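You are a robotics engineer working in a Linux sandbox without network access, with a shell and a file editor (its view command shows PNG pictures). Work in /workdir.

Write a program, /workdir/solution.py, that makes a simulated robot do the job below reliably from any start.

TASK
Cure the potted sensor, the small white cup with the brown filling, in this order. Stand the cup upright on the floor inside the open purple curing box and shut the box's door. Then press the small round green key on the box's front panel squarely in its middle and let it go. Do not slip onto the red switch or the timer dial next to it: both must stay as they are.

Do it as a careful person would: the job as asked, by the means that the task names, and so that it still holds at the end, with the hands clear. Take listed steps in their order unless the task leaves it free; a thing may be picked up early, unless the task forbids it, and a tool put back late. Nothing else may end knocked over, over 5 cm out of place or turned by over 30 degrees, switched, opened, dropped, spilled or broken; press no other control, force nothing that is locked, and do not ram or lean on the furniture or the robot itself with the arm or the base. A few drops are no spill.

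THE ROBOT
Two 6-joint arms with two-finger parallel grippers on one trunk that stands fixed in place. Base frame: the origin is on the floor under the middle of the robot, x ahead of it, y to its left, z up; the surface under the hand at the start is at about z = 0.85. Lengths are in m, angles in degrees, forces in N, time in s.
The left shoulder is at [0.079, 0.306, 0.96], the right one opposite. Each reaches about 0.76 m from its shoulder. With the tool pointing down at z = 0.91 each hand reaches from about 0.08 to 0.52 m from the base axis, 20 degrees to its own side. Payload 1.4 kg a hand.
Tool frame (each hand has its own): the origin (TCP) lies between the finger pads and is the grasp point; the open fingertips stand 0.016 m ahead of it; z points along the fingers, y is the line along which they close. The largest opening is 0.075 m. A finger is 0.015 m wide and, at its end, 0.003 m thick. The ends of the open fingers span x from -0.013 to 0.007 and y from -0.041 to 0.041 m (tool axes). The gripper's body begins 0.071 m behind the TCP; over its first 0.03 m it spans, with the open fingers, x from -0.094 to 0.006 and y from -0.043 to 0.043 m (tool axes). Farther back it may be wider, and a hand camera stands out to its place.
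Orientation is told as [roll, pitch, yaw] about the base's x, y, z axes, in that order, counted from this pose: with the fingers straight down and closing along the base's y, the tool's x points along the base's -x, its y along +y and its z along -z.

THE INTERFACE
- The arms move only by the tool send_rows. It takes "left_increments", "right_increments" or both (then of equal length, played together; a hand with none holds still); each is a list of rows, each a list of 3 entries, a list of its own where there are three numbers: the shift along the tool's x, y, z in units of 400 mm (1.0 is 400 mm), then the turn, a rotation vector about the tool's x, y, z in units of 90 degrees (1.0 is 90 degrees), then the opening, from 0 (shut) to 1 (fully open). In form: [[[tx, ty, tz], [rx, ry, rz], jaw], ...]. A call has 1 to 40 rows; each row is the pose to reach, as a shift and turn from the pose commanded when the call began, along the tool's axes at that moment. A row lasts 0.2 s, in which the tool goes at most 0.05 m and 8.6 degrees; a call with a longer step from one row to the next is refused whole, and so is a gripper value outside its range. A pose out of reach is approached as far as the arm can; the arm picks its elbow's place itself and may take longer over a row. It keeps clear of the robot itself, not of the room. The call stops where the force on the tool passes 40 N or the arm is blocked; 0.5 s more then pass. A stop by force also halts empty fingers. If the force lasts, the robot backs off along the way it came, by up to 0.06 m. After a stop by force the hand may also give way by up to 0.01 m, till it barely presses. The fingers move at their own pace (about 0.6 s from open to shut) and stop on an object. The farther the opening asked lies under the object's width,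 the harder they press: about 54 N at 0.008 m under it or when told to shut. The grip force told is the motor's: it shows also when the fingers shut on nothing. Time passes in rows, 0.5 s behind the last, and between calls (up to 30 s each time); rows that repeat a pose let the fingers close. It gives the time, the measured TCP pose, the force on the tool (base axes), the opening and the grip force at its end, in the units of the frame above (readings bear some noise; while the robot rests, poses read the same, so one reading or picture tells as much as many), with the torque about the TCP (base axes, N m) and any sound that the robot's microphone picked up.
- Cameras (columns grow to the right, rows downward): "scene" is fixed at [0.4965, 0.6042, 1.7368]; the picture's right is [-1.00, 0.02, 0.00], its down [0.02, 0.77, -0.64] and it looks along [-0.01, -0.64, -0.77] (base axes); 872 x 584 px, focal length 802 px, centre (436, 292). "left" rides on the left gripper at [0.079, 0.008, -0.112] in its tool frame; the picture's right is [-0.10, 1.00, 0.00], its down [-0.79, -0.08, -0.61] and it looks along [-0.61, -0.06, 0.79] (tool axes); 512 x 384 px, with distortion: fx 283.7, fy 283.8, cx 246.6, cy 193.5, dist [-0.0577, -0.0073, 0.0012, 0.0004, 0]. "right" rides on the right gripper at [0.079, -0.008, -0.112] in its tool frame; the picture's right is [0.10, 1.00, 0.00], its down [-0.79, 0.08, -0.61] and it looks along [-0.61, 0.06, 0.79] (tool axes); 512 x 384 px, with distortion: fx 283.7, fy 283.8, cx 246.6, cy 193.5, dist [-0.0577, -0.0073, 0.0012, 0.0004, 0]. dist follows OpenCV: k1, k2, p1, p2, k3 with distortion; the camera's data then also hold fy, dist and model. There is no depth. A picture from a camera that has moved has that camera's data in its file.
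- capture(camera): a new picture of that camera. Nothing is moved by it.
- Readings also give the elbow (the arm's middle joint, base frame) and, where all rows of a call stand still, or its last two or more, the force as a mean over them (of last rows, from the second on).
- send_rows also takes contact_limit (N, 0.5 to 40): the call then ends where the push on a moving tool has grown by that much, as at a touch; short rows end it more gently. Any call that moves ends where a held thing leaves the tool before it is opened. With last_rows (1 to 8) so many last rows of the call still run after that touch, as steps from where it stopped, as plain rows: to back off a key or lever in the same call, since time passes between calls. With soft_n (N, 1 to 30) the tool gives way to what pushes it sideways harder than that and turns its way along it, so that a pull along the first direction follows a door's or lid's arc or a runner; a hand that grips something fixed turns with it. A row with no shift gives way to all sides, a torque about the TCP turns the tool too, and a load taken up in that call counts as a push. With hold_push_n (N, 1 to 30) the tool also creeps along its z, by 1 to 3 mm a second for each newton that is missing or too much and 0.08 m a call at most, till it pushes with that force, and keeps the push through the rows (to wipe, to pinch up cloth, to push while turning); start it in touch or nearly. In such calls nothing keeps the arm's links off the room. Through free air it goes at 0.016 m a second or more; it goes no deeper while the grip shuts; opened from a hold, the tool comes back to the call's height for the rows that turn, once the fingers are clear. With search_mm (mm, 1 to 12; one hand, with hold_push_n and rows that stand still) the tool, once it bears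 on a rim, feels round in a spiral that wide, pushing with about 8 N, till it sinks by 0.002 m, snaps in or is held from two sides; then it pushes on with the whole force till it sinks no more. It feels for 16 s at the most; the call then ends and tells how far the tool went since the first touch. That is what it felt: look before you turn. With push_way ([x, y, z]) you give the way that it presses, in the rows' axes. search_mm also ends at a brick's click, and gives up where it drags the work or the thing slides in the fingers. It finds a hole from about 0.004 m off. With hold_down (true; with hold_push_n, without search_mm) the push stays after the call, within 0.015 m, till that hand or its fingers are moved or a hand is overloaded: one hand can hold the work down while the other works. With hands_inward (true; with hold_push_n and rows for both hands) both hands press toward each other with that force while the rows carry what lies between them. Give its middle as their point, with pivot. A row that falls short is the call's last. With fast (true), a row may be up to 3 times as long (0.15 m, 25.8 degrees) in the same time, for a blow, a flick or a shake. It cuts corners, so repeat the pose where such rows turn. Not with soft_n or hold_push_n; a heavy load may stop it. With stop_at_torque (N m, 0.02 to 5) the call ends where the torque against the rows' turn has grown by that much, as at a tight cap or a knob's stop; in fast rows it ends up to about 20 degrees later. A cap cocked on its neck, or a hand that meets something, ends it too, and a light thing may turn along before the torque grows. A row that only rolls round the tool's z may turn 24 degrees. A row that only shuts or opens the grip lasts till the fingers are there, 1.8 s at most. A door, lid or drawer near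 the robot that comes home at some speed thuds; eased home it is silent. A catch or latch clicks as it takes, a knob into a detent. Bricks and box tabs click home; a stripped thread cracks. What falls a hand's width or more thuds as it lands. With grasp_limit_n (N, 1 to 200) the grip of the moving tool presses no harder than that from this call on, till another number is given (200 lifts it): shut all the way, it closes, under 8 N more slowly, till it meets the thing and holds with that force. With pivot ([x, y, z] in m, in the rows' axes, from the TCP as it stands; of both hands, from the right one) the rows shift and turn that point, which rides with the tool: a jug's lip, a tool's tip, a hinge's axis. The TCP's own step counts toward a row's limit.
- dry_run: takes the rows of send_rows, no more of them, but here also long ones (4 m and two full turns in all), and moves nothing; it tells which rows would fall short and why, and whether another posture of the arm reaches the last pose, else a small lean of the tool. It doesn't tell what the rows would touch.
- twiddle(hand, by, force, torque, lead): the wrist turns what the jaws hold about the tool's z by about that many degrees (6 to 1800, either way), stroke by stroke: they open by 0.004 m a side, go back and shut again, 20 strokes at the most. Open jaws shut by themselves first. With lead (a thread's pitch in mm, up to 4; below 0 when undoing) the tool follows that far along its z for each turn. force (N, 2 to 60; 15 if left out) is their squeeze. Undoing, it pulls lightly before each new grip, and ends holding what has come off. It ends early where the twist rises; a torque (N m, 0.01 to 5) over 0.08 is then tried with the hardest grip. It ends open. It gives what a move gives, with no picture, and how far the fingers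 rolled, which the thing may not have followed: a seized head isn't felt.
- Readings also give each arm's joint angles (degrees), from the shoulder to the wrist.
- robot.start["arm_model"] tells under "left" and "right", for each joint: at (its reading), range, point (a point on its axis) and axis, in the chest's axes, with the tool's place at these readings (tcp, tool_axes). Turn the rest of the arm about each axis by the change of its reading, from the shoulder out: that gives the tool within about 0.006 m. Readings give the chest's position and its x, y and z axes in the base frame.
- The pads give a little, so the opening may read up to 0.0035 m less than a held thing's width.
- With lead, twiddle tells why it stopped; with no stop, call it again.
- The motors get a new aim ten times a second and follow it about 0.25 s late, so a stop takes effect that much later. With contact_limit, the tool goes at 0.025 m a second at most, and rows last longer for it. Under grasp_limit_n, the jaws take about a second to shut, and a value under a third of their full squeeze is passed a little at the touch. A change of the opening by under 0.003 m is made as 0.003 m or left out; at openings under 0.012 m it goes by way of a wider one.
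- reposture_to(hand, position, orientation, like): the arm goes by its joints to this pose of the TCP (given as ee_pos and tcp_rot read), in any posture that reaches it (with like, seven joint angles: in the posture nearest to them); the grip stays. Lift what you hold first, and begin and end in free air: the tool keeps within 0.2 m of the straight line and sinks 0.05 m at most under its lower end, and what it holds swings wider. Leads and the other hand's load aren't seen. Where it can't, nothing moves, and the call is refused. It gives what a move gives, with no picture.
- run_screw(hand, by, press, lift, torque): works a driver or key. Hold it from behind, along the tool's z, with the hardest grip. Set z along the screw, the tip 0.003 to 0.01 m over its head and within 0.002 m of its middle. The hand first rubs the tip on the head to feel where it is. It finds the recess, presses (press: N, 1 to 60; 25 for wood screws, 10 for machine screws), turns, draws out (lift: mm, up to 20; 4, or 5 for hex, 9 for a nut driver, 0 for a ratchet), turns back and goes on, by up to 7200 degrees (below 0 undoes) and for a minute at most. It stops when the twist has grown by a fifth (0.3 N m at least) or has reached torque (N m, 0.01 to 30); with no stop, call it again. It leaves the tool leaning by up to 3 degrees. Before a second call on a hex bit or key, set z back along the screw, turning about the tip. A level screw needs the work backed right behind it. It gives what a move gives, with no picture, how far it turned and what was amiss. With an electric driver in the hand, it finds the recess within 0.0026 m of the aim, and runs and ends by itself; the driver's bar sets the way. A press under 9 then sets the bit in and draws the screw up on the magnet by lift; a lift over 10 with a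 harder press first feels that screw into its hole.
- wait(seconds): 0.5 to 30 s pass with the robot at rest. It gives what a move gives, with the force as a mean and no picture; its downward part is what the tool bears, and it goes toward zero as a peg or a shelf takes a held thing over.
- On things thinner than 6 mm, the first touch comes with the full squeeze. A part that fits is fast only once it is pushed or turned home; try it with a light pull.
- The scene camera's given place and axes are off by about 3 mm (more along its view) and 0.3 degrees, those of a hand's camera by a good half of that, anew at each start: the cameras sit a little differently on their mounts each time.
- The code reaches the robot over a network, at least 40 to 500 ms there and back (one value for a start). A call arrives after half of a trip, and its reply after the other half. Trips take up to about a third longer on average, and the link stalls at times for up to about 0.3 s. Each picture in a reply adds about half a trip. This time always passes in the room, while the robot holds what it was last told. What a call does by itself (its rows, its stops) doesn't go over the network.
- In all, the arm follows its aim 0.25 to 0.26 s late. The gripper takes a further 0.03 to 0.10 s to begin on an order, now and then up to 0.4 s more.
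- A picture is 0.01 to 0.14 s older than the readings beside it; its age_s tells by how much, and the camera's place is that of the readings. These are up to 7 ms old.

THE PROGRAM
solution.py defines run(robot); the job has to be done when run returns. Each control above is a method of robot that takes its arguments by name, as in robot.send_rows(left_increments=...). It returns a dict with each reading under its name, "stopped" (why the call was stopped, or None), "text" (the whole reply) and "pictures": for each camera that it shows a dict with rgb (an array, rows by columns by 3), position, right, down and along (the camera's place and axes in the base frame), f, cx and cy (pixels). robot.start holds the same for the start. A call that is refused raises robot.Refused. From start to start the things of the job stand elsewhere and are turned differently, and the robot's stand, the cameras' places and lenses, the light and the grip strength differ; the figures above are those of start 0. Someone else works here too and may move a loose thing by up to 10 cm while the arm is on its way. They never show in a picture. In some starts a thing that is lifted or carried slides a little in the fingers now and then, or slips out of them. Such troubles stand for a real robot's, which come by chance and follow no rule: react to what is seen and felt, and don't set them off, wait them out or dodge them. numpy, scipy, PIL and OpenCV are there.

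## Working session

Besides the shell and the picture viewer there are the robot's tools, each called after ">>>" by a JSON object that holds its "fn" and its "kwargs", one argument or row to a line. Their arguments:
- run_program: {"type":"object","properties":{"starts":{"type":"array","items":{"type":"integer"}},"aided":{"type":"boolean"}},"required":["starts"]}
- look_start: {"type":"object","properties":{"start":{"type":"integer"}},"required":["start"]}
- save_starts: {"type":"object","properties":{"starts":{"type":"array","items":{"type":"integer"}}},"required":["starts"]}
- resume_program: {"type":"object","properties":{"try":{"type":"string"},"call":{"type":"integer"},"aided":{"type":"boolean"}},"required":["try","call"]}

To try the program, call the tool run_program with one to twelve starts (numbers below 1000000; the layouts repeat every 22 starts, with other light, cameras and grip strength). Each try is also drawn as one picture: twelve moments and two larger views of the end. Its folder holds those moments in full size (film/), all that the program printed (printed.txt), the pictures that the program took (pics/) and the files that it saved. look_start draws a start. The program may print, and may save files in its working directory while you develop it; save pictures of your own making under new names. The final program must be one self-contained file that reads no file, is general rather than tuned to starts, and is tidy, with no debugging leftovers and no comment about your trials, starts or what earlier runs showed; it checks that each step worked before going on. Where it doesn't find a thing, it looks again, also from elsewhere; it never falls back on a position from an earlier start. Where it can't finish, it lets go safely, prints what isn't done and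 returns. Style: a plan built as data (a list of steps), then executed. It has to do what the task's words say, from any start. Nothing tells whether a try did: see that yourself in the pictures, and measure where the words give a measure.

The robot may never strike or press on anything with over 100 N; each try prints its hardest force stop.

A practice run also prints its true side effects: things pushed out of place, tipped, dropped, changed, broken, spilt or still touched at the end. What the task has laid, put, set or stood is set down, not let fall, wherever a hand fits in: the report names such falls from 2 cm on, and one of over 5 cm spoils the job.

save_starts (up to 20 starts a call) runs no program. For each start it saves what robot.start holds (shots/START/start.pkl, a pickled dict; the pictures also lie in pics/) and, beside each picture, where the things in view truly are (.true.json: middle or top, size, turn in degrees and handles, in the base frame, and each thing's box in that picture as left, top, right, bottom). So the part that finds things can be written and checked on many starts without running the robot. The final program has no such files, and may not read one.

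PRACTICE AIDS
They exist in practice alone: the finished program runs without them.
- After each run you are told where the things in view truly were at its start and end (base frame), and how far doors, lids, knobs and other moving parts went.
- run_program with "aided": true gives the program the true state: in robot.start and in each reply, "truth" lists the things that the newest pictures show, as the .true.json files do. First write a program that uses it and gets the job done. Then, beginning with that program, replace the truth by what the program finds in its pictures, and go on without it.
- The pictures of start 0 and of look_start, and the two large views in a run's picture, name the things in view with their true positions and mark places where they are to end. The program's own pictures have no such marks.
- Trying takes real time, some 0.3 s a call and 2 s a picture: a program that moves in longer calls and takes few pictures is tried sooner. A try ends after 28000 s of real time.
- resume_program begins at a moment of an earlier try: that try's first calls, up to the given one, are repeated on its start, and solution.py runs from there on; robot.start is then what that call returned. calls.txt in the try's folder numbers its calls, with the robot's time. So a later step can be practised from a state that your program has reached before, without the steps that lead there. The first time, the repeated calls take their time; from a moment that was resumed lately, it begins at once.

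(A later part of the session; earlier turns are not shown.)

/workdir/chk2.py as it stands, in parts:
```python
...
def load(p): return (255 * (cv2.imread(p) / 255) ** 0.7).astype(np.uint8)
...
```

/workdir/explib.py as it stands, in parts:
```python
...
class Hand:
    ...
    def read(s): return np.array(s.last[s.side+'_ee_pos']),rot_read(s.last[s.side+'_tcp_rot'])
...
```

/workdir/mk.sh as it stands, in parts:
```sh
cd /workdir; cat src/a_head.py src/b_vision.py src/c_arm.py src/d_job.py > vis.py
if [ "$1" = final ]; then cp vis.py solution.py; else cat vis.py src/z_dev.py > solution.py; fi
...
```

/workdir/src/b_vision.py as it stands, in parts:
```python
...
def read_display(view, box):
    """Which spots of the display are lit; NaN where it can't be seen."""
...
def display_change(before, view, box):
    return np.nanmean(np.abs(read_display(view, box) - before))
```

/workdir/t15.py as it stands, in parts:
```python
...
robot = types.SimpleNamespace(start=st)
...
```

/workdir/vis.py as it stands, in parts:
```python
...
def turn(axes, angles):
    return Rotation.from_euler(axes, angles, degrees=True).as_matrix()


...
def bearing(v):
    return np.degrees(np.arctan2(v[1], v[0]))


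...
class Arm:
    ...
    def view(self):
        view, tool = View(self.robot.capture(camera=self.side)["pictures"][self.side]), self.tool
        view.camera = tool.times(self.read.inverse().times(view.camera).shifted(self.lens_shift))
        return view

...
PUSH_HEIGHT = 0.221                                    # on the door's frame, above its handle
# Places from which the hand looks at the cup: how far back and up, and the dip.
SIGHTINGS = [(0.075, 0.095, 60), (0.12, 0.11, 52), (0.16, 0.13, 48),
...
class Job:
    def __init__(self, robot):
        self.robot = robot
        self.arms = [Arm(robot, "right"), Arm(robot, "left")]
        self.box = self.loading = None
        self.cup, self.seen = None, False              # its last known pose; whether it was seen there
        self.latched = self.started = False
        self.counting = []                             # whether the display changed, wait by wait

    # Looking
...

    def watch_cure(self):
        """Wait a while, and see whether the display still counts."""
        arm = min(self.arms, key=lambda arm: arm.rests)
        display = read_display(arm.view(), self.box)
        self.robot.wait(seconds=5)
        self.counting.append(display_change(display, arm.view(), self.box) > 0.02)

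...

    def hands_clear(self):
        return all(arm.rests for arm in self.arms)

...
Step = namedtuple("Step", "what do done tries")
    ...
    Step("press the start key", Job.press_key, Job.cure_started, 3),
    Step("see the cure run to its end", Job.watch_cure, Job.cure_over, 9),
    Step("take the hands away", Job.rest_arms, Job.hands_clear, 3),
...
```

```bash
cd /workdir && cat src/c_arm.py
```

```text
# -------------------------------------------------------------------------------------- arms

UPPER_ARM, FOREARM, WRIST_LINK, SHOULDER_OFFSET = 0.264, 0.2522, 0.0741, 0.02
WRIST = np.array([-0.0444, 0.0, -0.1662])              # in the tool frame
# The joints: heading, slope of the upper arm, bend of the elbow, the wrist's pitch, yaw and roll.
JOINT_RANGE = np.array([(-100, -20, 16, -70, -84, -114), (100, 165, 155, 98, 84, 114)])
FRICTION = np.array([0.2, 0.68, 0.45, 0.48, 0.32, 0.28])   # how far each joint trails its aim
FLAW_SPREAD = np.array([1.0, 1.0, 1.0, 2.0, 2.0, 2.0, 0.006, 0.006, 0.004])
GRIP_FORCE = 12


def joint_angles(shoulder, tool):
    """The joints that put the tool there; the bend is 0 if that is out of reach."""
    wrist = tool.outer(WRIST) - shoulder
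    heading = bearing(wrist)
    x, y, z = (turn("z", -heading) @ tool.R).T
    slope = np.arctan2(z[2], z[0])
    above = np.array([-np.sin(slope), 0, np.cos(slope)])
    out = np.hypot(*wrist[:2]) - WRIST_LINK * np.cos(slope) - SHOULDER_OFFSET
    up = wrist[2] - WRIST_LINK * np.sin(slope)
    bend = np.arccos(np.clip((out ** 2 + up ** 2 - UPPER_ARM ** 2 - FOREARM ** 2) / (2 * UPPER_ARM * FOREARM), -1, 1))
    lift = np.arctan2(up, out) + np.arctan2(FOREARM * np.sin(bend), UPPER_ARM + FOREARM * np.cos(bend))
    return np.r_[heading, np.degrees([lift, bend, lift - bend - slope, np.arcsin(z[1]),
                                      np.arctan2(y @ above, -x @ above)])]


def skeleton(shoulder, joints):
    """Shoulder, elbow, end of the forearm and wrist, and the axes of the wrist's link."""
    heading, lift, bend, pitch = joints[:4]
    slopes = np.array([0, lift, lift - bend, lift - bend - pitch])
    links = np.outer(np.cos(np.radians(slopes)), level(heading)) + np.outer(np.sin(np.radians(slopes)), UP)
    lengths = np.array([SHOULDER_OFFSET, UPPER_ARM, FOREARM, WRIST_LINK])
    return shoulder + np.cumsum(links * lengths[:, None], 0), turn("ZY", [heading, -slopes[3]])


def tool_pose(shoulder, joints):
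    points, link = skeleton(shoulder, joints)
    axes = link @ turn("ZYZ", [joints[4], 90, joints[5]])
    return Pose(points[3] - axes @ WRIST, axes)


def finger_points(opening, side):
    """Points over the back of a finger, in the tool frame."""
    return np.array([(x, side * (opening / 2 + thickness), z) for thickness, z in FINGER_EDGE
                     for x in np.linspace(FINGER_FACE, np.interp(z, [-0.06, 0.014], [-0.09, -0.001]), 4)])


@lru_cache
def hand_balls(opening):
    """Middles and radii of balls that mark the hand's outside, in the tool frame."""
    body = [(x, y, z) for x in np.linspace(-0.094, 0.006, 5) for y in (-0.045, 0.045) for z in (-0.071, -0.1)]
    body += [(x, y, z) for x in (-0.094, 0.006) for y in (-0.022, 0, 0.022) for z in (-0.071, -0.1)]
    parts = [(finger_points(opening, 1), 0.0), (finger_points(opening, -1), 0.0), (body, 0.0),
             ([(-0.044, 0, z) for z in (-0.11, -0.14, -0.17)], 0.032),
             ([(0.082, y, -0.117) for y in (-0.008, 0.008)], 0.016), ([(0.04, 0, -0.125)], 0.014)]
    return (np.vstack([points for points, _ in parts]),
            np.concatenate([np.full(len(points), radius) for points, radius in parts]))


class Arm:
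    """One arm. Poses are true ones: what the cameras have shown of the arm's flaws is allowed for."""

    def __init__(self, robot, side):
        self.robot, self.side = robot, side
        self.outward = 1 if side == "left" else -1
        self.shoulder = np.array(robot.start["chest position"]) + [0.06, 0.3 * self.outward, 0]
        self.flaws = np.zeros(len(FLAW_SPREAD))        # offsets of the joints and of the shoulder
        self.lens_shift = np.zeros(3)                  # of the hand camera, in the tool frame
        self.lags, self.lead = np.array([-FRICTION, FRICTION]), np.zeros(6)
        self.jaw, self.held, self.clicked = 1.0, None, False   # held: the cup's pose in the tool frame
        self.note(robot.start)
        self.command, self.in_step = self.read, False

    def note(self, reply):
        self.read = Pose(np.array(reply[self.side + "_ee_pos"]), turn("xyz", reply[self.side + "_tcp_rot"]) @ TOOL_DOWN)
        self.joints = joint_angles(self.shoulder, self.read)
        self.readings = reply[self.side + "_joint angles"]
        self.opening, self.force = reply[self.side + "_opening"], np.array(reply[self.side + "_ft_force"])
        self.clicked |= "click" in str(reply.get("heard"))

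    def flawed(self, flaws):
        return tool_pose(self.shoulder + flaws[6:], self.joints + flaws[:6])

    @property
    def tool(self):
        return self.flawed(self.flaws)

    def joints_for(self, tool):
        return joint_angles(self.shoulder + self.flaws[6:], tool) - self.flaws[:6]

    def learn(self, tool):
        """Take the least change of the flaws that explains the tool being seen at this pose."""
        def miss(flaws):
            guess = self.flawed(flaws)
            return np.r_[tool.p - guess.p, spin_of(tool.R @ guess.R.T)]

        for _ in range(2):
            base = miss(self.flaws)
            slopes = np.column_stack([base - miss(self.flaws + nudge) for nudge in np.diag(FLAW_SPREAD / 10)])
            self.flaws = self.flaws + FLAW_SPREAD / 10 * np.linalg.lstsq(slopes, base, rcond=None)[0]

    def heading(self, point):
        return bearing(point - self.shoulder)

    def tucked(self, heading, reach=0.22, height=1.05, dip=62):
        return Pose(self.shoulder * [1, 1, 0] + reach * level(heading) + height * UP, aim(heading, dip))

    @property
    def rest(self):
        return self.tucked(45 * self.outward)

    @property
    def rests(self):
        return np.linalg.norm(self.tool.p - self.rest.p) < 0.04

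    def clearance(self, tool, box, opening, others=()):
        """The least gap between the arm, with its tool there, and the room; -1 if it can't get there."""
        joints = self.joints_for(tool)
        if np.any(joints < JOINT_RANGE[0]) or np.any(joints > JOINT_RANGE[1]):
            return -1.0
        (shoulder, elbow, knuckle, wrist), link = skeleton(self.shoulder + self.flaws[6:], joints + self.flaws[:6])
        limbs = np.vstack([np.linspace(shoulder, elbow, 6), np.linspace(elbow, knuckle, 10),
                           [(knuckle + wrist) / 2, wrist + 0.03 * link[:, 2], wrist + 0.06 * link[:, 2]]])
        points, radii = hand_balls(round(opening, 3))
        points, radii = np.vstack([tool.outer(points), limbs]), np.r_[radii, np.full(len(limbs), 0.032)]
        gaps = np.minimum(block_distance(box.pose.inner(points), CASE + CONTROLS + NEIGHBOURS + [BENCH, *others]),
                          block_distance(box.door_pose.inner(points), DOOR_FRAME + [WINDOW, HANDLE]))
        return (gaps - radii).min()

    def send(self, commands, **options):
        for first in range(0, len(commands), 40):
            part, start = commands[first:first + 40], self.command
            rows = [[list(start.inner(pose.p) / 0.4), list(spin_of(start.R.T @ pose.R) / 90), self.jaw]
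                    for pose in part]
            reply = self.robot.send_rows(**{self.side + "_increments": rows}, **options)
            self.note(reply)
            self.command = part[-1]
            if reply["stopped"]:
                self.command, self.lead, self.in_step = self.read, np.zeros(6), False
                raise Trouble(f"the {self.side} arm was stopped: {reply['stopped']}")

    def get_in_step(self):
        """After a stop the arm's aim is unknown: set it anew, in free air."""
        if not self.in_step:
            pose = self.read
            angles = Rotation.from_matrix(pose.R @ TOOL_DOWN).as_euler("xyz", degrees=True)
            self.note(self.robot.reposture_to(hand=self.side, position=list(pose.p), orientation=list(angles),
                                              like=self.readings))
            self.command, self.lead, self.in_step = pose, np.zeros(6), True

    def follow(self, poses, touching=False):
        """Lead the tool through the poses, aiming each joint ahead by as much as it trails."""
        commands, last = [self.command], self.joints
        for pose in poses:
            joints = self.joints_for(pose)
            self.lead, last = np.clip(self.lead + 10 * (joints - last), *self.lags), joints
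            commands += commands[-1].towards(tool_pose(self.shoulder, joints + self.lead), 0.045, 8)
        self.send(commands[1:])
        if not touching:
            lag = joint_angles(self.shoulder, self.command) - self.joints
            sure = np.clip(lag, np.outer([-3.5, 0.0], FRICTION), np.outer([0.0, 3.5], FRICTION))
            self.lags = np.sort(np.where(self.lead == self.lags, sure, self.lags), 0)
            self.lead = np.clip(lag, *self.lags)

    def go(self, goal, step=0.03, within=0.01, touching=False):
        """Move straight to a pose, easing into it so that no joint overshoots, and correct what is left."""
        way = [self.tool] + self.tool.towards(goal, step, 6)
        self.follow(way[1:-1] + [way[-2].between(goal, share) for share in (0.55, 0.82, 0.94, 1.0)], touching)
        for _ in range(0 if touching else 3):
            if np.linalg.norm(self.tool.p - goal.p) > within:
                self.follow([goal])

    def creep(self, *shifts):
        """Shift the arm's aim itself, slowly, so that the joints keep trailing it as they did."""
        commands = [self.command]
        for shift in shifts:
            commands += commands[-1].towards(commands[-1].shifted(shift), 0.005, 6)
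        self.send(commands[1:])

    def set_jaw(self, jaw):
        if jaw != self.jaw:
            self.jaw = jaw
            self.send([self.command] * 6, grasp_limit_n=GRIP_FORCE)

    @property
    def grips_cup(self):
        return self.jaw == 0 and 0.048 < self.opening < 0.066

    def view(self):
        view, tool = View(self.robot.capture(camera=self.side)["pictures"][self.side]), self.tool
        view.camera = tool.times(self.read.inverse().times(view.camera).shifted(self.lens_shift))
        return view

    def place_lens(self):
        """Measure where the camera sits on the hand: open fingers tell how far, shut ones which way."""
        for jaw, slack in ((1.0, 0.004), (0.0, 0.001)):
            self.set_jaw(jaw)
            fingers = FingerOutline(self.tool, self.opening).fit(self.view(), [slack] * 3, (8, 5, 3, 2, 2))
            if fingers.share > 0.6:
                self.lens_shift = self.lens_shift - fingers.found

    def hide_hand(self, view):
        """Mark what the hand and its load hide in a picture from its camera."""
        tool = self.tool
        for side in (1, -1):
            back = finger_points(self.opening, side)
            inner = back * [1, 0, 1] + [0, side * self.opening / 2, 0]
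            view.hide(tool.outer(np.vstack([back, inner])), 7)
        view.hide(tool.outer(corners(((-0.094, -0.05, -0.1), (0.008, 0.05, -0.058)))))
        if self.held:
            view.hide(cup_hull(tool.times(self.held)), 8)
```

```bash
cd /workdir && cat src/b_vision.py
```

```text
# ------------------------------------------------------------------------------------ vision

PURPLE, LIGHT, GREEN, RED = range(4)                   # the maps of a picture that edges are sought in


class View:
    """A picture, with its camera's pose and the colour maps that things are found in."""

    def __init__(self, picture):
        axes = np.column_stack([picture[name] for name in ("right", "down", "along")])
        self.camera = Pose(np.array(picture["position"], float), Rotation.from_matrix(axes).as_matrix())
        self.lens = np.array([[picture["f"], 0, picture["cx"]],
                              [0, picture.get("fy", picture["f"]), picture["cy"]], [0, 0, 1.0]])
        self.distortion = np.array(picture.get("dist", np.zeros(5)), float)
        rgb = cv2.GaussianBlur(picture["rgb"].astype(np.float32), (0, 0), 0.8)
        red, green, blue = np.moveaxis(rgb / (rgb.mean(2, keepdims=True) + 12), 2, 0)
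        purple = np.minimum(0.2 * red + 0.8 * blue - green + 0.03, 0.14 + 2 * (red - green))
        self.maps = np.array([np.clip(purple / 0.18, 0, 1), 0.45 * np.sqrt(rgb.mean(2)),
                              np.maximum(rgb[..., 1] - rgb[..., [0, 2]].max(2), 0) / 30,
                              np.maximum(rgb[..., 0] - rgb[..., 1:].max(2), 0) / 60])
        self.brown = np.minimum(red - green, green - blue)
        self.hidden = np.zeros(rgb.shape[:2], np.uint8)
        self.placed = False                            # whether the box in it has placed the camera

    def project(self, points):
        x, y, z = np.moveaxis(self.camera.inner(points), -1, 0)
        u, v = x / np.maximum(z, 1e-3), y / np.maximum(z, 1e-3)
        k1, k2, p1, p2, k3 = self.distortion
        r = np.minimum(u * u + v * v, 2.0)
        bent = np.stack([u * k + 2 * p1 * u * v + p2 * (r + 2 * u * u),
                         v * k + 2 * p2 * u * v + p1 * (r + 2 * v * v)], -1)
        return bent * np.diag(self.lens)[:2] + self.lens[:2, 2]

    def rays(self, pixels):
        flat = cv2.undistortPoints(np.array(pixels, float).reshape(-1, 1, 2), self.lens, self.distortion)
        return np.column_stack([flat[:, 0], np.ones(len(flat))]) @ self.camera.R.T

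    def on_plane(self, pixels, point, normal=UP):
        rays = self.rays(pixels)
        return self.camera.p + rays * ((point - self.camera.p) @ normal / (rays @ normal))[:, None]

    def hide(self, points, margin=6):
        """Mark the part of the picture that a convex thing covers."""
        hull = cv2.convexHull(np.clip(self.project(points), -3000, 3000).astype(np.int32))
        cv2.fillConvexPoly(self.hidden, hull, 1)
        cv2.polylines(self.hidden, [hull], True, 1, 2 * margin)

    def shows(self, pixels):
        return sample(self.hidden, pixels, order=0, mode="constant", cval=1) == 0


def sample(image, pixels, order=1, mode="nearest", cval=0):
    return map_coordinates(image, [pixels[..., 1], pixels[..., 0]], order=order, mode=mode, cval=cval)


def blobs(mask, least):
    """The middles and areas of the connected parts of a mask, the largest first."""
    _, _, stats, middles = cv2.connectedComponentsWithStats(mask.astype(np.uint8))
    areas = stats[1:, cv2.CC_STAT_AREA]
    return [(middles[1 + i], areas[i]) for i in np.argsort(-areas) if areas[i] >= least]


Fit = namedtuple("Fit", "found count share")           # with the number and share of edge points that agree
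Trace = namedtuple("Trace", "seen pixels along across contrast layers")
EITHER = 2


class Outline:
    """The edges of a thing, to be fitted to a picture.

    A subclass gives `thing(x)` for the unknowns x, `edges(thing, eye)` as points and directions, the
    `layers` (maps) that they show in, and `contrast(thing, eye)`: for each point +1 if the map rises
    toward direction x line of sight, -1 if it falls, EITHER if that is open, 0 if no edge shows there.
    """
    faintest, layers = 0.15, LIGHT

    def trace(self, view, x):
        thing, eye = self.thing(x), view.camera.p
        points, ways = self.edges(thing, eye)
        pixels, contrast = view.project(points), self.contrast(thing, eye)
        seen = np.flatnonzero((contrast != 0) & view.shows(pixels))
        along = unit(view.project(points[seen] + 1e-3 * ways[seen]) - pixels[seen])
        return Trace(seen, pixels[seen], along, along[:, ::-1] * [1, -1], contrast[seen],
                     np.broadcast_to(self.layers, len(points))[seen])

    @staticmethod
    def rise(slope, contrast):
        return np.where(contrast == EITHER, np.abs(slope), slope * contrast)

    def align(self, view, trace, span, twists, scales):
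        """The traced pixels, shifted, twisted and scaled to lie best on the picture's edges."""
        soft = [cv2.GaussianBlur(layer, (0, 0), 1.0 + span / 40) for layer in view.maps]
        down, right = (np.pad(slope * (view.hidden == 0), [(0, 0), (1, 1), (1, 1)])
                       for slope in np.gradient(soft, axis=(1, 2)))
        steps = np.arange(-span, span + 1, 1 + span // 15)
        shifts = np.array(list(product(steps, steps)))[:, None]
        middle, best = trace.pixels.mean(0), (-np.inf, trace.pixels)
        for twist, scale in product(twists, scales):
            moved = middle + scale * (trace.pixels - middle) @ turn("z", twist)[:2, :2] + shifts
            u, v = np.moveaxis(np.clip(np.rint(moved).astype(int) + 1, 0, np.array(down.shape[:0:-1]) - 1), -1, 0)
            slope = right[trace.layers, v, u] * trace.across[:, 0] + down[trace.layers, v, u] * trace.across[:, 1]
            score = np.tanh(1.5 * self.rise(slope, trace.contrast) / self.faintest).sum(1)
            if score.max() > best[0]:
                best = score.max(), moved[score.argmax()]
        return best[1]

    def match(self, view, trace, reach):
        """The edge within `reach` pixels across each point, and whether there is one."""
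        steps = np.arange(-reach - 1, reach + 1.1, 0.5)
        grid = (trace.pixels[:, None, None] + steps[:, None, None] * trace.across[:, None, None]
                + np.linspace(-3, 3, 5)[:, None] * trace.along[:, None, None])
        profile = np.zeros(grid.shape[:2])
        for layer in set(trace.layers):
            profile[trace.layers == layer] = sample(view.maps[layer], grid[trace.layers == layer]).mean(2)
        slope, steps = self.rise(profile[:, 4:] - profile[:, :-4], trace.contrast[:, None]), steps[2:-2]
        peak = (slope * (1 - 0.4 * np.abs(steps) / reach)).argmax(1)
        near = np.abs(steps - steps[peak][:, None]) <= 2
        top = (slope * near).max(1)
        weight = np.maximum(slope - 0.6 * top[:, None], 0) * near + 1e-9
        found = trace.pixels + trace.across * ((weight * steps).sum(1) / weight.sum(1))[:, None]
        return found, (top > self.faintest) & view.shows(found)

    def fit(self, view, spread, reaches, search=None):
        """Fit the unknowns, which are expected within `spread` of zero."""
        spread, x = np.array(spread, float), np.zeros(len(spread))
        for reach in [0] * bool(search) + list(reaches):
            trace = self.trace(view, x)
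            if len(trace.seen) < 12:
                return Fit(self.thing(x), 0, 0.0)
            found, good = self.match(view, trace, reach) if reach else (self.align(view, trace, *search), True)
            nudged = [self.edges(self.thing(x + nudge), view.camera.p)[0][trace.seen]
                      for nudge in np.diag(spread / 100)]
            slopes = 100 * ((view.project(np.array(nudged)) - trace.pixels) * trace.across).sum(2).T
            gaps = ((found - trace.pixels) * trace.across).sum(1)
            misses = np.zeros(len(gaps))
            for _ in range(8):
                weights = 0.15 * good / (max(0.6, reach / 4) ** 2 + misses ** 2)
                knowledge = slopes.T @ (slopes * weights[:, None]) + np.eye(len(x))
                step = np.linalg.solve(knowledge, slopes.T @ (weights * gaps) - x / spread)
                misses = gaps - slopes @ step
            x = x + step * spread
        count = int((good & (np.abs(misses) < 1.3)).sum())
        return Fit(self.thing(x), count, count / len(gaps))


def panel_mark(middle, y, z):
    """Points and directions of a closed line round a mark on the panel, by y and z from its middle."""
    points = middle + np.column_stack([np.zeros(len(y)), y, z])
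    ahead = np.roll(points, -1, 0)
    return (points + ahead) / 2, unit(ahead - points)


class BoxOutline(Outline):
    """The box's purple parts, inner corners, key and switch. Unknown: shift, turn about `pivot`, door."""
    circle = np.radians(np.arange(0, 360, 15))
    square = np.interp(np.arange(0, 4, 1 / 6), range(5), [-1, 1, 1, -1, -1])
    parts = [(PURPLE, block_edges(CASE + [PANEL])), (LIGHT, block_edges([CAVITY], 0.008)),
             (GREEN, panel_mark(KEY + [0.002, 0, 0], KEY_RADIUS * np.cos(circle), KEY_RADIUS * np.sin(circle))),
             (RED, panel_mark(SWITCH, 0.0085 * square, 0.0132 * np.roll(square, 6)))]
    case = [np.vstack(lines) for lines in zip(*(lines for _, lines in parts))]
    frame = block_edges(DOOR_FRAME)
    layers = np.concatenate([np.full(len(lines[0]), layer) for layer, lines in parts + [(PURPLE, frame)]])

    def __init__(self, box, pivot):
        self.box, self.pivot = box, pivot

    def thing(self, x):
        twist = spin(x[3:6])
        return Box(Pose(self.pivot + twist @ (self.box.pose.p - self.pivot) + x[:3], twist @ self.box.pose.R),
                   self.box.door + x[6])

    def edges(self, box, eye):
        parts = ((box.pose, self.case), (box.door_pose, self.frame))
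        return (np.vstack([pose.outer(points) for pose, (points, _) in parts]),
                np.vstack([ways @ pose.R.T for pose, (_, ways) in parts]))

    def contrast(self, box, eye):
        points, ways = self.edges(box, eye)
        aside = 0.0012 * unit(np.cross(ways, points - eye))
        (depth, purple), (other_depth, other) = (box.first_hit(eye, points - eye + s * aside) for s in (1, -1))
        in_front = np.minimum(depth, other_depth) > 0.96
        facing = box.pose.inner(eye)[0] < -0.1
        inner = EITHER * (facing and box.door > 45) * (box.pose.inner(points)[:, 0] > 0.04)
        return np.choose(self.layers, [np.trunc(purple - other), inner, -1 * facing, -1 * facing]) * in_front


class CupOutline(Outline):
    """The rim, sides and foot of the cup. Unknown: shift and tilt."""
    faintest = 0.075
    angles, shares = np.arange(5.0, 360, 10), np.linspace(0.1, 0.9, 9)

    def __init__(self, cup):
        self.cup = cup

    def thing(self, x):
        return Pose(self.cup.p + x[:3], self.cup.R @ spin([x[3], x[4], 0]))

    def edges(self, cup, eye):
        spot = cup.inner(eye)
        facing, points, ways = bearing(spot), [], []
        for radius, depth in ((CUP_RIM, 0.0), (CUP_BORE, 0.0), (CUP_FOOT, CUP_HEIGHT)):
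            points.append(cup_ring(cup, radius, depth, facing + self.angles))
            ways.append(cup_ring(cup, 1.0, 0.0, facing + self.angles + 90) - cup.p)
        graze = self.graze(spot)
        for angle in (facing + graze, facing - graze):
            top, foot = cup_ring(cup, CUP_RIM, 0.0, [angle]), cup_ring(cup, CUP_FOOT, CUP_HEIGHT, [angle])
            points.append(top + self.shares[:, None] * (foot - top))
            ways.append(np.tile(unit(foot - top), (len(self.shares), 1)))
        return np.vstack(points), np.vstack(ways)

    @staticmethod
    def graze(spot):
        """How far round the cup its wall can be seen from a spot in its frame."""
        radius = CUP_RIM + (CUP_RIM - CUP_FOOT) * spot[2] / CUP_HEIGHT
        return np.degrees(np.arccos(np.clip(radius / np.hypot(*spot[:2]), -1, 1)))

    def contrast(self, cup, eye):
        spot = cup.inner(eye)
        slope = np.degrees(np.arctan2(spot[2], np.hypot(*spot[:2])))
        near = np.minimum(self.angles, 360 - self.angles) < self.graze(spot)
        if slope < 2:
            rim, bore = EITHER * near, 0 * near
        elif slope < 13:
            rim, bore = EITHER * ~near, -1 * near
        else:
            rim, bore = np.ones(len(near)), -np.ones(len(near))
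        return np.r_[rim, bore, EITHER * near, np.full(2 * len(self.shares), EITHER * (slope < 75))]


class FingerOutline(Outline):
    """The backs and tips of the fingers in their own camera. Unknown: shift in the tool frame."""
    heights = np.linspace(0.013, -0.058, 40)

    def __init__(self, tool, opening):
        self.tool = tool
        width = opening / 2 + np.interp(-self.heights, -FINGER_EDGE[:, 1], FINGER_EDGE[:, 0])
        backs = [np.column_stack([np.full(len(width), FINGER_FACE), s * width, self.heights]) for s in (1, -1)]
        tips = [(FINGER_FACE, s * (opening / 2 + y), 0.015) for s in (1, -1) for y in (0.0005, 0.0012)]
        self.points = np.vstack(backs + tips)
        self.ways = unit(np.vstack([np.gradient(back, axis=0) for back in backs] + [[0, 1, 0]] * len(tips)))

    def thing(self, x):
        return x

    def edges(self, shift, eye):
        return self.tool.outer(self.points + shift), self.ways @ self.tool.R.T

    def contrast(self, shift, eye):
        return np.full(len(self.points), EITHER)


def picture_grid(view, step):
    rows, columns = view.hidden.shape
    return np.array(list(product(range(step // 2, columns, step), range(step // 2, rows, step))), float)


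def door_angle(view, box):
    """The angle at which the door covers the most purple and the least else."""
    grid = picture_grid(view, 4)
    sweep = view.project(box.pose.outer(corners(((-0.25, -0.25, 0.0), (0.03, 0.09, 0.24)))))
    grid = grid[np.all((grid > sweep.min(0)) & (grid < sweep.max(0)), 1)]
    rays, vote = view.rays(grid), sample(view.maps[PURPLE], grid) - 0.3
    angles = np.arange(0.0, 112, 4)
    return max(angles, key=lambda angle: Box(box.pose, angle).first_hit(view.camera.p, rays)[1] @ vote)


def refit_box(view, box, spread, search=None):
    outline = BoxOutline(box, box.pose.outer([0.1, -0.18, 0.12]))
    return outline.fit(view, spread, (10, 6, 4, 3, 2), search)


def find_box(view):
    """The box in a picture that shows most of it, or None."""
    grid = picture_grid(view, 12)
    rays, purple = view.rays(grid), sample(view.maps[PURPLE], grid, order=0) > 0.5
    if purple.sum() < 30:
        return None
    height = (BENCH_HEIGHT + 0.15) * UP
    middle = view.on_plane(np.median(grid[purple], 0), height)[0]
    guesses = []
    for yaw in bearing(middle) + np.arange(-80, 81, 10):
        pose = Pose(middle - turn("z", yaw) @ [0.1, -0.16, 0.15], turn("z", yaw))
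        for _ in range(3):
            drawn = Box(pose, 90.0).first_hit(view.camera.p, rays)[1] > 0
            if drawn.any():
                pose = pose.shifted(middle - view.on_plane(np.median(grid[drawn], 0), height)[0])
        guesses.append(((drawn & purple).sum() / (drawn | purple).sum(), Box(pose, 90.0)))
    guesses.sort(key=lambda guess: -guess[0])
    fits = [refit_box(view, box, [0.05, 0.05, 0.002, 0.05, 0.05, 15, 5], (30, [0], [1])) for _, box in guesses[:4]]
    box = max(fits, key=lambda fit: fit.count).found
    box = Box(Pose(box.pose.p * [1, 1, 0] + BENCH_HEIGHT * UP, turn("z", box.yaw)), door_angle(view, box))
    fit = refit_box(view, box, [0.02, 0.02, 0.001, 0.01, 0.01, 5, 5])
    if fit.count < 150 or fit.share < 0.4:
        return None
    middle = fit.found.pose.outer([0.1, -0.18, 0.12])
    middle = view.on_plane(view.project(middle), (BENCH_HEIGHT + 0.12) * UP)[0]
    axes = turn("z", fit.found.yaw)
    return Box(Pose(middle - axes @ [0.1, -0.18, 0.12], axes), fit.found.door)


def fit_cup(view, cup, slack, tilt):
    """The cup within about `slack` of where it is expected, and `tilt` of that attitude."""
    distance = np.linalg.norm(cup.p - view.camera.p)
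    span, stretch = int(view.lens[0, 0] * slack / distance) + 2, slack / distance
    scales = 1 + np.linspace(-stretch, stretch, 2 * int(stretch / 0.03) + 1) * (stretch > 0.03)
    twists = np.arange(-1, 2) * tilt if tilt > 1 else [0]
    return CupOutline(cup).fit(view, [slack] * 3 + [tilt] * 2, (3, 2, 2, 1.5), (span, twists, scales))


def filling_share(view, cup):
    """How much of the filling that should show from here is brown."""
    spots = np.vstack([cup_ring(cup, radius, CUP_HEIGHT - CUP_FILLING, np.arange(0, 360, 15))
                       for radius in (0.008, 0.015, 0.021)])
    pixels = view.project(spots)
    in_sight = np.linalg.norm(view.on_plane(pixels, cup.p, cup.R[:, 2]) - cup.p, axis=1) < CUP_BORE - 0.002
    return (sample(view.brown, pixels[in_sight]) > 0.15).mean() if in_sight.any() else 0.0


def spot_cups(view, wanted):
    """Rough poses of cups, on the bench or the box's floor, whose filling would show as a brown patch."""
    cups = []
    for (pixel, area), base in product(blobs((view.brown > 0.17) & (view.hidden == 0), 8)[:40], (0.0, FLOOR)):
        spot = view.on_plane(pixel, (BENCH_HEIGHT + base + CUP_FILLING) * UP)[0]
        sight = spot - view.camera.p
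        size = area * (view.camera.inner(spot)[2] / view.lens[0, 0]) ** 2
        if sight[2] < 0 and 4e-5 < size < 2.6e-3:
            masked = min((CUP_HEIGHT - CUP_FILLING) / -sight[2] * np.hypot(*sight[:2]), 2 * CUP_BORE)
            spot = spot - level(bearing(sight)) * masked / 2 + (CUP_HEIGHT - CUP_FILLING) * UP
            if wanted(spot):
                cups.append(Pose(spot, np.eye(3)))
    return cups


def find_cup(view, wanted, slack, tilt):
    """The white cup with the brown filling, seen from above, or None."""
    fits = [fit_cup(view, cup, slack, tilt) for cup in spot_cups(view, wanted)]
    fits = [fit for fit in fits if fit.share > 0.65 and fit.count > 55 and filling_share(view, fit.found) > 0.4]
    return max(fits, key=lambda fit: fit.count).found if fits else None


def find_key(view, box):
    """The middle of the green key's face, or None."""
    expected = box.pose.outer(KEY)
    for pixel, area in blobs(view.maps[GREEN] > 0.4, 40):
        spot = view.on_plane(pixel, box.pose.outer(KEY * [0.5, 1, 1]), box.pose.R[:, 0])[0]
        spot = spot + box.pose.R[:, 0] * KEY[0] / 2
        if np.linalg.norm(spot - expected) < 0.008:
            return spot
    return None


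def read_display(view, box):
    """Which spots of the display are lit; NaN where it can't be seen."""
    (x, right, low), (_, left, high) = DISPLAY
    spots = [(x, y, z) for z in np.linspace(low, high, 8) for y in np.linspace(left, right, 24)]
    pixels = view.project(box.pose.outer(spots))
    lit = cv2.GaussianBlur((view.maps[GREEN] > 0.5).astype(np.float32), (0, 0), 1.5)
    return np.where(view.shows(pixels), sample(lit, pixels), np.nan)


def display_change(before, view, box):
    return np.nanmean(np.abs(read_display(view, box) - before))
```

```bash
cd /workdir && cat t15.py && cat src/z_dev.py && cat chk.py chk2.py chk3.py && cat src/y_slip.py
```

```text
import pickle, sys, numpy as np, types
from vis import *
st = pickle.load(open('shots/0/start.pkl', 'rb'))
robot = types.SimpleNamespace(start=st)
arms = [Arm(robot, 'right'), Arm(robot, 'left')]
views = {a.side: View(st['pictures'][a.side]) for a in arms}
mount = {a.side: a.read.inverse().times(views[a.side].camera) for a in arms}
boxes = [Box(Pose(np.array([x, y, .85]), turn('z', w)), 90.) for x, y, w in ((.632, .15, 0), (.632, .25, 0), (.582, .2, 0), (.765, -.27, -45))]
xs, ys = np.arange(-0.24, 0.13, 0.03), np.arange(-0.72, -0.04, 0.03)
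def cover(box, arm, o, opening):
    tool = arm.tucked(o[0] * arm.outward, *o[1:]); v = views[arm.side]; v.hidden[:] = 0
    if arm.clearance(tool, box, opening) < 0.02: return None
    arm.joints = joint_angles(arm.shoulder, tool); arm.opening = opening
    v.camera = tool.times(mount[arm.side]); arm.hide_hand(v)
    out = np.zeros((len(xs), len(ys)), int)
    for i, x in enumerate(xs):
        for j, y in enumerate(ys):
            cup = Pose(box.pose.outer([x, y, CUP_HEIGHT]), np.eye(3)); h = cup_hull(cup); d = v.camera.p - cup.p
            if (v.camera.inner(h)[:, 2] > 0.05).all() and np.degrees(np.arctan2(d[2], np.hypot(*d[:2]))) > 29 and np.linalg.norm(d) < 0.6:
                px = v.project(h)
                out[i, j] = v.shows(px).all() and (px > 12).all() and (px < [500, 372]).all() and (box.first_hit(v.camera.p, h - v.camera.p)[0] > 1).all()
    return out
O = eval(sys.argv[1])
for box in boxes:
    tot = 0
    for arm in arms:
        for o in O:
            c = [cover(box, arm, o, op) for op in (0.0, 0.075)]
            if c[0] is None or c[1] is None: print('no room', arm.side, o, joint_angles(arm.shoulder, arm.tucked(o[0] * arm.outward, *o[1:])).round())
            else: tot = tot + np.minimum(*c)
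    box_rows = [''.join('#' if (x > -0.03 and y > -0.39) or (x > -0.05 and y < -0.585) else str(min(t, 9)) if t else '.' for y, t in zip(ys[::-1], row[::-1])) for x, row in zip(xs[::-1], tot[::-1])]
    try: all_rows = [a + '   ' + b for a, b in zip(all_rows, box_rows)]
    except NameError: all_rows = box_rows
print('\n'.join(all_rows))


# ---- development logging (not part of the program)
import pickle as _pk, traceback as _tb, time as _time
np.set_printoptions(precision=1, suppress=True, linewidth=200)
_N = [0]; _JOB = [None]; _LAST = [None]; _KEEP = []
def _log(*a):
    with open("log.txt", "a") as f: print(*a, file=f)
def _bx(p):
    j = _JOB[0]
    return (j.box.pose.inner(p) if j and j.box else p) * 1e3
_vi = View.__init__
def _view_init(self, picture):
    _vi(self, picture); self.rgb = picture["rgb"]; _N[0] += 1; self.n = _N[0]; self.k = 0; self.pic = picture
View.__init__ = _view_init
_fit = Outline.fit
def _dfit(self, view, spread, reaches, search=None):
    r = _fit(self, view, spread, reaches, search)
    kind = type(self).__name__[:3]
    scene = view.rgb.shape[1] > 600
    if kind == "Box":
        if scene: txt = "p %s yaw %.1f door %.1f" % (r.found.pose.p * 1e3, r.found.yaw, r.found.door)
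        else:
            C = self.box.pose.times(r.found.pose.inverse())
            txt = "shift %s rot %s door %.1f" % ((C.outer(self.pivot) - self.pivot) @ self.box.pose.R * 1e3, spin_of(C.R) @ self.box.pose.R, r.found.door)
    elif kind == "Cup": txt = "at %s moved %s lean %.1f" % (_bx(r.found.p), (r.found.p - self.cup.p) * 1e3, lean(r.found))
    else: txt = "shift %s" % (r.found * 1e3)
    if not scene or r.share > 0.6: _log("  fit", view.n, "scene" if scene else "", kind, r.count, "%.2f" % r.share, txt)
    if not scene and (kind != "Cup" or r.share > 0.4 or not hasattr(view, "cupd")):
        view.cupd = 1
        if not hasattr(view, "im"): view.im = (255 * (view.rgb / 255) ** 0.7).astype(np.uint8)
        pts = self.edges(r.found, view.camera.p)[0][self.contrast(r.found, view.camera.p) != 0]
        px = view.project(pts); px = px[view.shows(px)]
        for u in px: cv2.circle(view.im, tuple(int(c) for c in np.rint(u)), 1, {"Box": (255, 255, 0), "Cup": (255, 0, 0), "Fin": (0, 255, 255)}[kind], -1)
        cv2.putText(view.im, str(view.n), (5, 20), 0, 0.7, (255, 255, 0), 2)
        cv2.imwrite("o%03d.jpg" % view.n, view.im[:, :, ::-1])
    return r
Outline.fit = _dfit
_av = Arm.view
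def _dview(self):
    v = _av(self)
    j = _JOB[0]
    _KEEP.append(dict(n=v.n, side=self.side, pic=v.pic, read=tuple(self.read), opening=self.opening, flaws=self.flaws.copy(), lens=self.lens_shift.copy(),
                      held=self.held and tuple(self.held), box=j.box and (tuple(j.box.pose), j.box.door), cup=j.cup and tuple(j.cup), truth=_LAST[0], lead=self.lead.copy()))
    return v
Arm.view = _dview
_fo = Arm.follow
def _dfollow(self, poses, touching=False):
    _TOUCH[0] = touching
    try: _fo(self, poses, touching)
    finally:
        t = self.tool
        _log(" ", self.side[0], "T" if touching else "-", len(poses), "to", _bx(poses[-1].p), "err", (t.p - poses[-1].p) * 1e3, "%.1f" % np.linalg.norm(spin_of(t.R @ poses[-1].R.T)), "F", self.force, "o %.1f" % (self.opening * 1e3), "bend %.0f" % self.joints[2], "CLICK" if self.clicked else "")
Arm.follow = _dfollow
_MOVES = []
_se = Arm.send
def _dsend(self, commands, **o):
    before = self.joints.copy(); c0 = joint_angles(self.shoulder, self.command)
    try: _se(self, commands, **o)
    finally: _MOVES.append(dict(side=self.side, before=before, after=self.joints.copy(), cmds=np.array([c0] + [joint_angles(self.shoulder, c) for c in commands]), held=bool(self.held), lead=self.lead.copy(), lags=self.lags.copy(), step=self.in_step, touch=_TOUCH[0]))
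Arm.send = _dsend
_TOUCH = [False]
_le = Arm.learn
def _dlearn(self, tool):
    _le(self, tool); _log("     flaws", self.flaws * ([1] * 6 + [1e3] * 3), "tool", _bx(tool.p))
Arm.learn = _dlearn
def _wrap(name):
    f = getattr(Job, name)
    def g(self, *a, **k):
        _JOB[0] = self; _log(name, "t=%.0f" % _R[0].clock)
        r = f(self, *a, **k)
        if name == "plan_loading": _log("   ->", r.arm.side, np.round(r[1:], 3).tolist())
        if name == "watch_cup" and a[0].held: _log("   held", a[0].held.p * 1e3, "lean %.1f" % lean(a[0].tool.times(a[0].held)))
        return r
    setattr(Job, name, g); return f, g
_M = dict(_wrap(n) for n in "survey fetch_cup load_cup shut_door press_key clear_hands take_bearings search_cup sight_cup grasp watch_cup set_down plan_loading push_until_click measure_door let_go recover nudge_cup".split() if hasattr(Job, n))
PLAN = [s._replace(do=_M.get(s.do, s.do)) for s in PLAN]
_ti = Trouble.__init__
def _dti(self, *a):
    _ti(self, *a); _log("TROUBLE", *a)
Trouble.__init__ = _dti
_rd = read_display
def read_display(view, box):
    r = _rd(view, box)
    _log("   display", "%.2f" % np.isnan(r).mean(), "%.3f" % np.nanmean(r), "change %.3f" % np.nanmean(np.abs(r - _DISP[0])) if _DISP else ""); _DISP[:] = [r]
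    return r
_DISP = []
_fk = find_key
def find_key(view, box):
    r = _fk(view, box); _log("   key", None if r is None else _bx(r)); return r
_R = [None]
class _Spy:
    def __init__(s, r): s.r = r; s.start = r.start; s.Refused = r.Refused; s.clock = 0; s.calls = 0
    def __getattr__(s, name):
        f = getattr(s.r, name)
        def g(**k):
            s.calls += 1
            r = f(**k); s.clock = r.get("clock", s.clock)
            if r.get("heard"): _log("     heard", r["heard"], "call", s.calls)
            if name == "capture" and "truth" in r:
                T = {t["name"]: t for t in r["truth"]}; _LAST[0] = T
                c, d = T.get("potted sensor cup"), T.get("curing box door")
                if d: s.o = np.array(d["pivot"])
                if "curing box start key" in T: s.yaw = bearing(T["curing box start key"]["axis"])
                if c and hasattr(s, "o") and hasattr(s, "yaw"): _log("     TRUE cup", (np.array(c["centre"]) - s.o) @ turn("z", s.yaw) * 1e3 + [0, 0, 22.5], "tilt", c["tilt"], "door", d and d["now"])
            return r
        return g
_run = run
def run(robot):
    _R[0] = _Spy(robot); t = _time.time()
    try: _run(_R[0])
    except Exception: _log(_tb.format_exc()); print(_tb.format_exc()[-400:])
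    finally:
        _pk.dump(_KEEP, open("views.pkl", "wb")); _pk.dump(_MOVES, open("moves.pkl", "wb")); _log("END clock %.0f real %.0f calls %d" % (_R[0].clock, _time.time() - t, _R[0].calls))
_puc = Job.push_until_click
def _dpuc(self, arm, way, step, most, hardest):
    _puc(self, arm, way, step, most, hardest)
    if step < 0.0025:
        v = self.look(arm); tip = arm.tool.outer(FINGERTIP); _log("   PRESSED tip", _bx(tip), "placed", v.placed)
        u = v.project(tip).astype(int)
        cv2.imwrite("press.png", cv2.resize((255 * (v.rgb / 255) ** 0.7).astype(np.uint8)[max(u[1] - 50, 0):u[1] + 50, u[0] - 50:u[0] + 50, ::-1], None, fx=4, fy=4, interpolation=cv2.INTER_CUBIC))
Job.push_until_click = _dpuc

_cr = Arm.creep
def _dcreep(self, *shifts):
    try: _cr(self, *shifts)
    finally: _log("   creep", sum(shifts) * 1e3, "tip", _bx(self.tool.outer(FINGERTIP)), "F", self.force, "CLICK" if self.clicked else "")
Arm.creep = _dcreep
import sys, glob, os, cv2, numpy as np
run, starts = sys.argv[1], sys.argv[2:]
def load(p): return (255 * (cv2.imread(p) / 255) ** 0.7).astype(np.uint8)
A, B = [], []
for s in starts:
    P = sorted(glob.glob(f'runs/{run}_start{s}/pics/*.png'))
    last_scene = max(i for i, p in enumerate(P) if 'scene' in p)
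    hands = [p for p in P[:last_scene] if 'scene' not in p]
    a = cv2.resize(load(hands[-2])[::-1, ::-1], (320, 240)); b = cv2.resize(load(P[last_scene + 1])[::-1, ::-1], (320, 240))
    for im, L in ((a, A), (b, B)):
        im = np.ascontiguousarray(im); cv2.putText(im, s, (5, 20), 0, 0.6, (0, 255, 255), 2); L.append(im)
def grid(L, n=4):
    L = L + [L[0] * 0] * (-len(L) % n)
    return np.vstack([np.hstack(L[i:i + n]) for i in range(0, len(L), n)])
cv2.imwrite('v/a.png', grid(A)); cv2.imwrite('v/b.png', grid(B))
import sys, glob, os, cv2, numpy as np
run, starts = sys.argv[1], sys.argv[2:]
def load(p): return (255 * (cv2.imread(p) / 255) ** 0.7).astype(np.uint8)
A = []
for s in starts:
    P = sorted(glob.glob(f'runs/{run}_start{s}/pics/*.png'))
    a = cv2.resize(np.rot90(load(P[-1])[20:260, :400], -1), (144, 240)); b = cv2.resize(load(P[-2])[100:210, 215:295], (176, 240), interpolation=cv2.INTER_CUBIC)
    im = np.hstack([a, b]); cv2.putText(im, s, (150, 20), 0, 0.6, (0, 255, 255), 2); A.append(im)
A += [A[0] * 0] * (-len(A) % 4)
cv2.imwrite('v/a.png', np.vstack([np.hstack(A[i:i + 4]) for i in range(0, len(A), 4)]))
import sys, glob, os, cv2, numpy as np
run, starts = sys.argv[1], sys.argv[2:]
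def load(p): return (255 * (cv2.imread(p) / 255) ** 0.7).astype(np.uint8)
rows = []
for s in starts:
    P = sorted(glob.glob(f'runs/{run}_start{s}/pics/*.png'))
    sc = [i for i, p in enumerate(P) if 'scene' in p]
    k = sc[-2]; print(s, [os.path.basename(P[i]) for i in sc], os.path.basename(P[k - 1]))
    ims = [load(P[sc[-3]])[60:400, 300:800], load(P[k - 1])[::-1, ::-1], load(P[k])[60:400, 300:800], load(P[k + 1])[::-1, ::-1]]
    row = np.hstack([cv2.resize(i, (320, 230)) for i in ims]); cv2.putText(row, s, (5, 20), 0, 0.6, (0, 255, 255), 2); rows.append(row)
cv2.imwrite('v/b.png', np.vstack(rows))


# ---- development only: let the cup go at a chosen place
_se2 = Arm.send
_SLIP = {}
def _slip_send(self, commands, **o):
    if "mode" not in _SLIP:
        import os
        n = 0
        while True:
            try: os.mkdir("/tmp/slip%d" % n); break
            except FileExistsError: n += 1
        _SLIP["mode"] = n % 6; _log("SLIP MODE", n % 6)
    if self.held and self.jaw == 0 and not _SLIP.get("done") and not o:
        for k, c in enumerate(commands):
            x, y, z = _JOB[0].box.pose.inner(self.tool.times(self.read.inverse().times(c)).outer(self.held.p))
            hit = [0.066 < z < 0.08 and abs(x - LANE) < 0.02 and y > -0.46, 0.066 < z < 0.08 and y > -0.3, z > 0.089, z > 0.085 and x > -0.045, z > 0.085 and x > 0.058, z > 0.085 and x > 0.032][_SLIP["mode"]]
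            if hit:
                _SLIP["done"] = True
                _se2(self, commands[:k + 1])
                self.jaw = 0.92; _se2(self, [self.command] * 2); self.jaw = 0.0; _se2(self, [self.command] * 6)
                _log("SLIPPED at", _bx(self.tool.outer(self.held.p)), self.opening)
                self.command, self.lead, self.in_step = self.read, np.zeros(6), False
                raise Trouble("slip")
    _se2(self, commands, **o)
Arm.send = _slip_send
```

```bash
cd /workdir && python3 - <<'EOF'
import re
p='src/d_job.py'; s=open(p).read()
s=s.replace('''        self.latched = self.started = False
        self.counting = []                             # whether the display changed, wait by wait
''','''        self.latched = self.started = self.cured = False
''')
old=s[s.index('    def watch_cure(self):'):s.index('    def hands_clear(self):')]
new='''    def await_cure(self):
        """Wait out the timer; the display then shows the end in place of its count."""
        arm = min(self.arms, key=lambda arm: arm.rests)
        count = read_display(arm.view(), self.box)
        self.robot.wait(seconds=LONGEST_CURE)
        self.cured = display_change(count, arm.view(), self.box) > 0.05

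    def cure_over(self):
        return self.cured

'''
s=s.replace(old,new)
s=s.replace('Step("see the cure run to its end", Job.watch_cure, Job.cure_over, 9)','Step("see the cure run to its end", Job.await_cure, Job.cure_over, 1)')
s=s.replace('''# Places from which the hand looks at the cup''','''LONGEST_CURE = 30                                      # in s
# Places from which the hand looks at the cup''')
open(p,'w').write(s)
p='src/b_vision.py'; s=open(p).read()
s=s.rstrip('\n')+'\n\n\n'
open(p,'w').write(s)
EOF
sh mk.sh && grep -n -B4 -A2 -e '-- arms' -e '-- job' -e '-- vision' vis.py | head -40
python3 t15.py "[(25,.32,1.15,56),(-10,.32,1.15,56),(-35,.32,1.15,56)]"; echo; python3 t15.py "[(65,.22,1.05,62),(35,.22,1.05,62),(5,.22,1.05,62),(-25,.22,1.05,62)]"; echo;  python3 t15.py "[(65,.17,1.05,62),(35,.17,1.05,62),(5,.17,1.05,62),(-25,.17,1.05,62)]"
```

```text
195-def lean(cup):
196-    return np.degrees(np.arccos(np.clip(cup.R[2, 2], -1, 1)))
197-
198-
199:# ------------------------------------------------------------------------------------ vision
200-
201-PURPLE, LIGHT, GREEN, RED = range(4)                   # the maps of a picture that edges are sought in
--
560-def display_change(before, view, box):
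561-    return np.nanmean(np.abs(read_display(view, box) - before))
562-
563-
564:# -------------------------------------------------------------------------------------- arms
565-
566-UPPER_ARM, FOREARM, WRIST_LINK, SHOULDER_OFFSET = 0.264, 0.2522, 0.0741, 0.02
--
774-            view.hide(cup_hull(tool.times(self.held)), 8)
775-
776-
777-
778:# --------------------------------------------------------------------------------------- job
779-
780-OPEN = 0.075
############11111.#####   ############111111#####   ############332222#####   ############111111#####
############222222#####   ############223222#####   ############332222#####   ############111111#####
############222222#####   ############233222#####   ############322222#####   ############111...#####
############222222#####   ############233222#####   ############222222#####   ############1.....#####
############222222#####   ############222222#####   ############122221#####   ############......#####
2223333...12222222#####   .134444...33212222#####   2333334...221....1#####   222221111.........#####
22333334221112111111111   .1344444444321112111111   2233334433111.......111   2222211................
22333343321......111111   12344444443322......111   1222334221111..........   322211.................
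22333432111.........111   122344444331111........   11221221111111.........   2222...................
223332111111...........   111222442211111........   11111.11111111.........   221....................
121211111111...........   1111211111111111.......   1111...11111111........   111....................
111.111111111..........   111111..11111111.......   111.....1111111........   2211...................
11...11111111..........   11111....11111111......   11.......111111........   3211111................

############......#####   ############......#####   ############......#####   ############......#####
############......#####   ############......#####   ############......#####   ############......#####
############......#####   ############......#####   ############......#####   ############......#####
############......#####   ############......#####   ############......#####   ############......#####
############......#####   ############......#####   ############......#####   ############......#####
..................#####   ..................#####   ..................#####   ..........11221...#####
.......................   .......................   ..............12211....   ..........122221.121111
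............11.........   ...............11......   .........11..122211....   .......1..13222222211..
............22222......   ...............12221...   ........1121.232221..22   .....12212223322222221.
.......121..22221...1..   .111......111..22222...   .......1112222333222232   ....1222222232222222111
.....1112222232221.2221   12111....111212232321.1   .11....1222222232222232   ....2223222211121111111
.1...211222223322223222   2211....111122223332222   .112..21222222112222233   ....12332221........111
11...122222222222223221   22211...112222223222223   211222221222......11222   .....22321.............

############......#####   ############......#####   ############......#####   ############......#####
############......#####   ############......#####   ############......#####   ############......#####
############......#####   ############......#####   ############......#####   ############......#####
############......#####   ############......#####   ############......#####   ############......#####
############......#####   ############......#####   ############......#####   ############......#####
..................#####   ..................#####   ..................#####   ..................#####
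.......................   .......................   .......................   ...........1122....1...
.......................   .......................   ..............111......   ..........12222...1111.
.......................   .......................   .............12222.....   ...........32232121112.
.............2221......   ................2221...   ........111..12223..121   ......123..33333222112.
........1...2222.......   ..1........11..22222...   .11....1111223333311322   .....12223223332222221.
......1112..3223..1221.   .111......112..32223..1   .12....2112222333223322   .....222232232222211111
12...211122233332132222   21111...111122233332232   221....1222222332223332   .....1333322111..111111
```

```bash
cd /workdir && cat > t16.py <<'EOF'
import json, glob, numpy as np
from vis import *
for s in range(22):
    f = sorted(glob.glob(f'shots/{s}/pics/*scene*.true.json'))[0]
    T = json.load(open(f)); T = T if isinstance(T, list) else T.get('things', T)
    T = {t['name']: t for t in T}
    c, d = T.get('potted sensor cup'), T.get('curing box door')
    yaw = bearing(T['curing box start key']['axis']) if 'curing box start key' in T else (-45 if s == 9 else 0)
    if c and d: print(s, ((np.array(c['centre']) - d['pivot']) @ turn('z', yaw))[:2].round(3), np.round(c['centre'][:2], 3))
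EOF
python3 t16.py
```

```text
0 [-0.045 -0.448] [ 0.587 -0.198]
1 [-0.155 -0.544] [ 0.477 -0.394]
2 [-0.155 -0.517] [ 0.477 -0.367]
3 [-0.017 -0.485] [ 0.615 -0.335]
4 [-0.078 -0.5  ] [ 0.554 -0.35 ]
5 [-0.082 -0.5  ] [ 0.5 -0.3]
6 [-0.042 -0.549] [ 0.59  -0.399]
7 [-0.167 -0.484] [ 0.465 -0.334]
8 [-0.009 -0.495] [ 0.623 -0.345]
9 [-0.017 -0.434] [ 0.446 -0.565]
10 [-0.17  -0.599] [ 0.462 -0.449]
11 [-0.023 -0.448] [ 0.609 -0.298]
12 [-0.059 -0.446] [ 0.573 -0.296]
13 [-0.067 -0.42 ] [ 0.565 -0.27 ]
14 [-0.055 -0.438] [ 0.527 -0.238]
15 [-0.115 -0.52 ] [ 0.517 -0.27 ]
16 [-0.052 -0.393] [ 0.58  -0.243]
17 [-0.192 -0.603] [ 0.44  -0.453]
18 [-0.045 -0.41 ] [ 0.587 -0.26 ]
19 [-0.035 -0.413] [ 0.597 -0.263]
20 [-0.104 -0.534] [ 0.528 -0.384]
21 [-0.201 -0.46 ] [ 0.381 -0.26 ]
```

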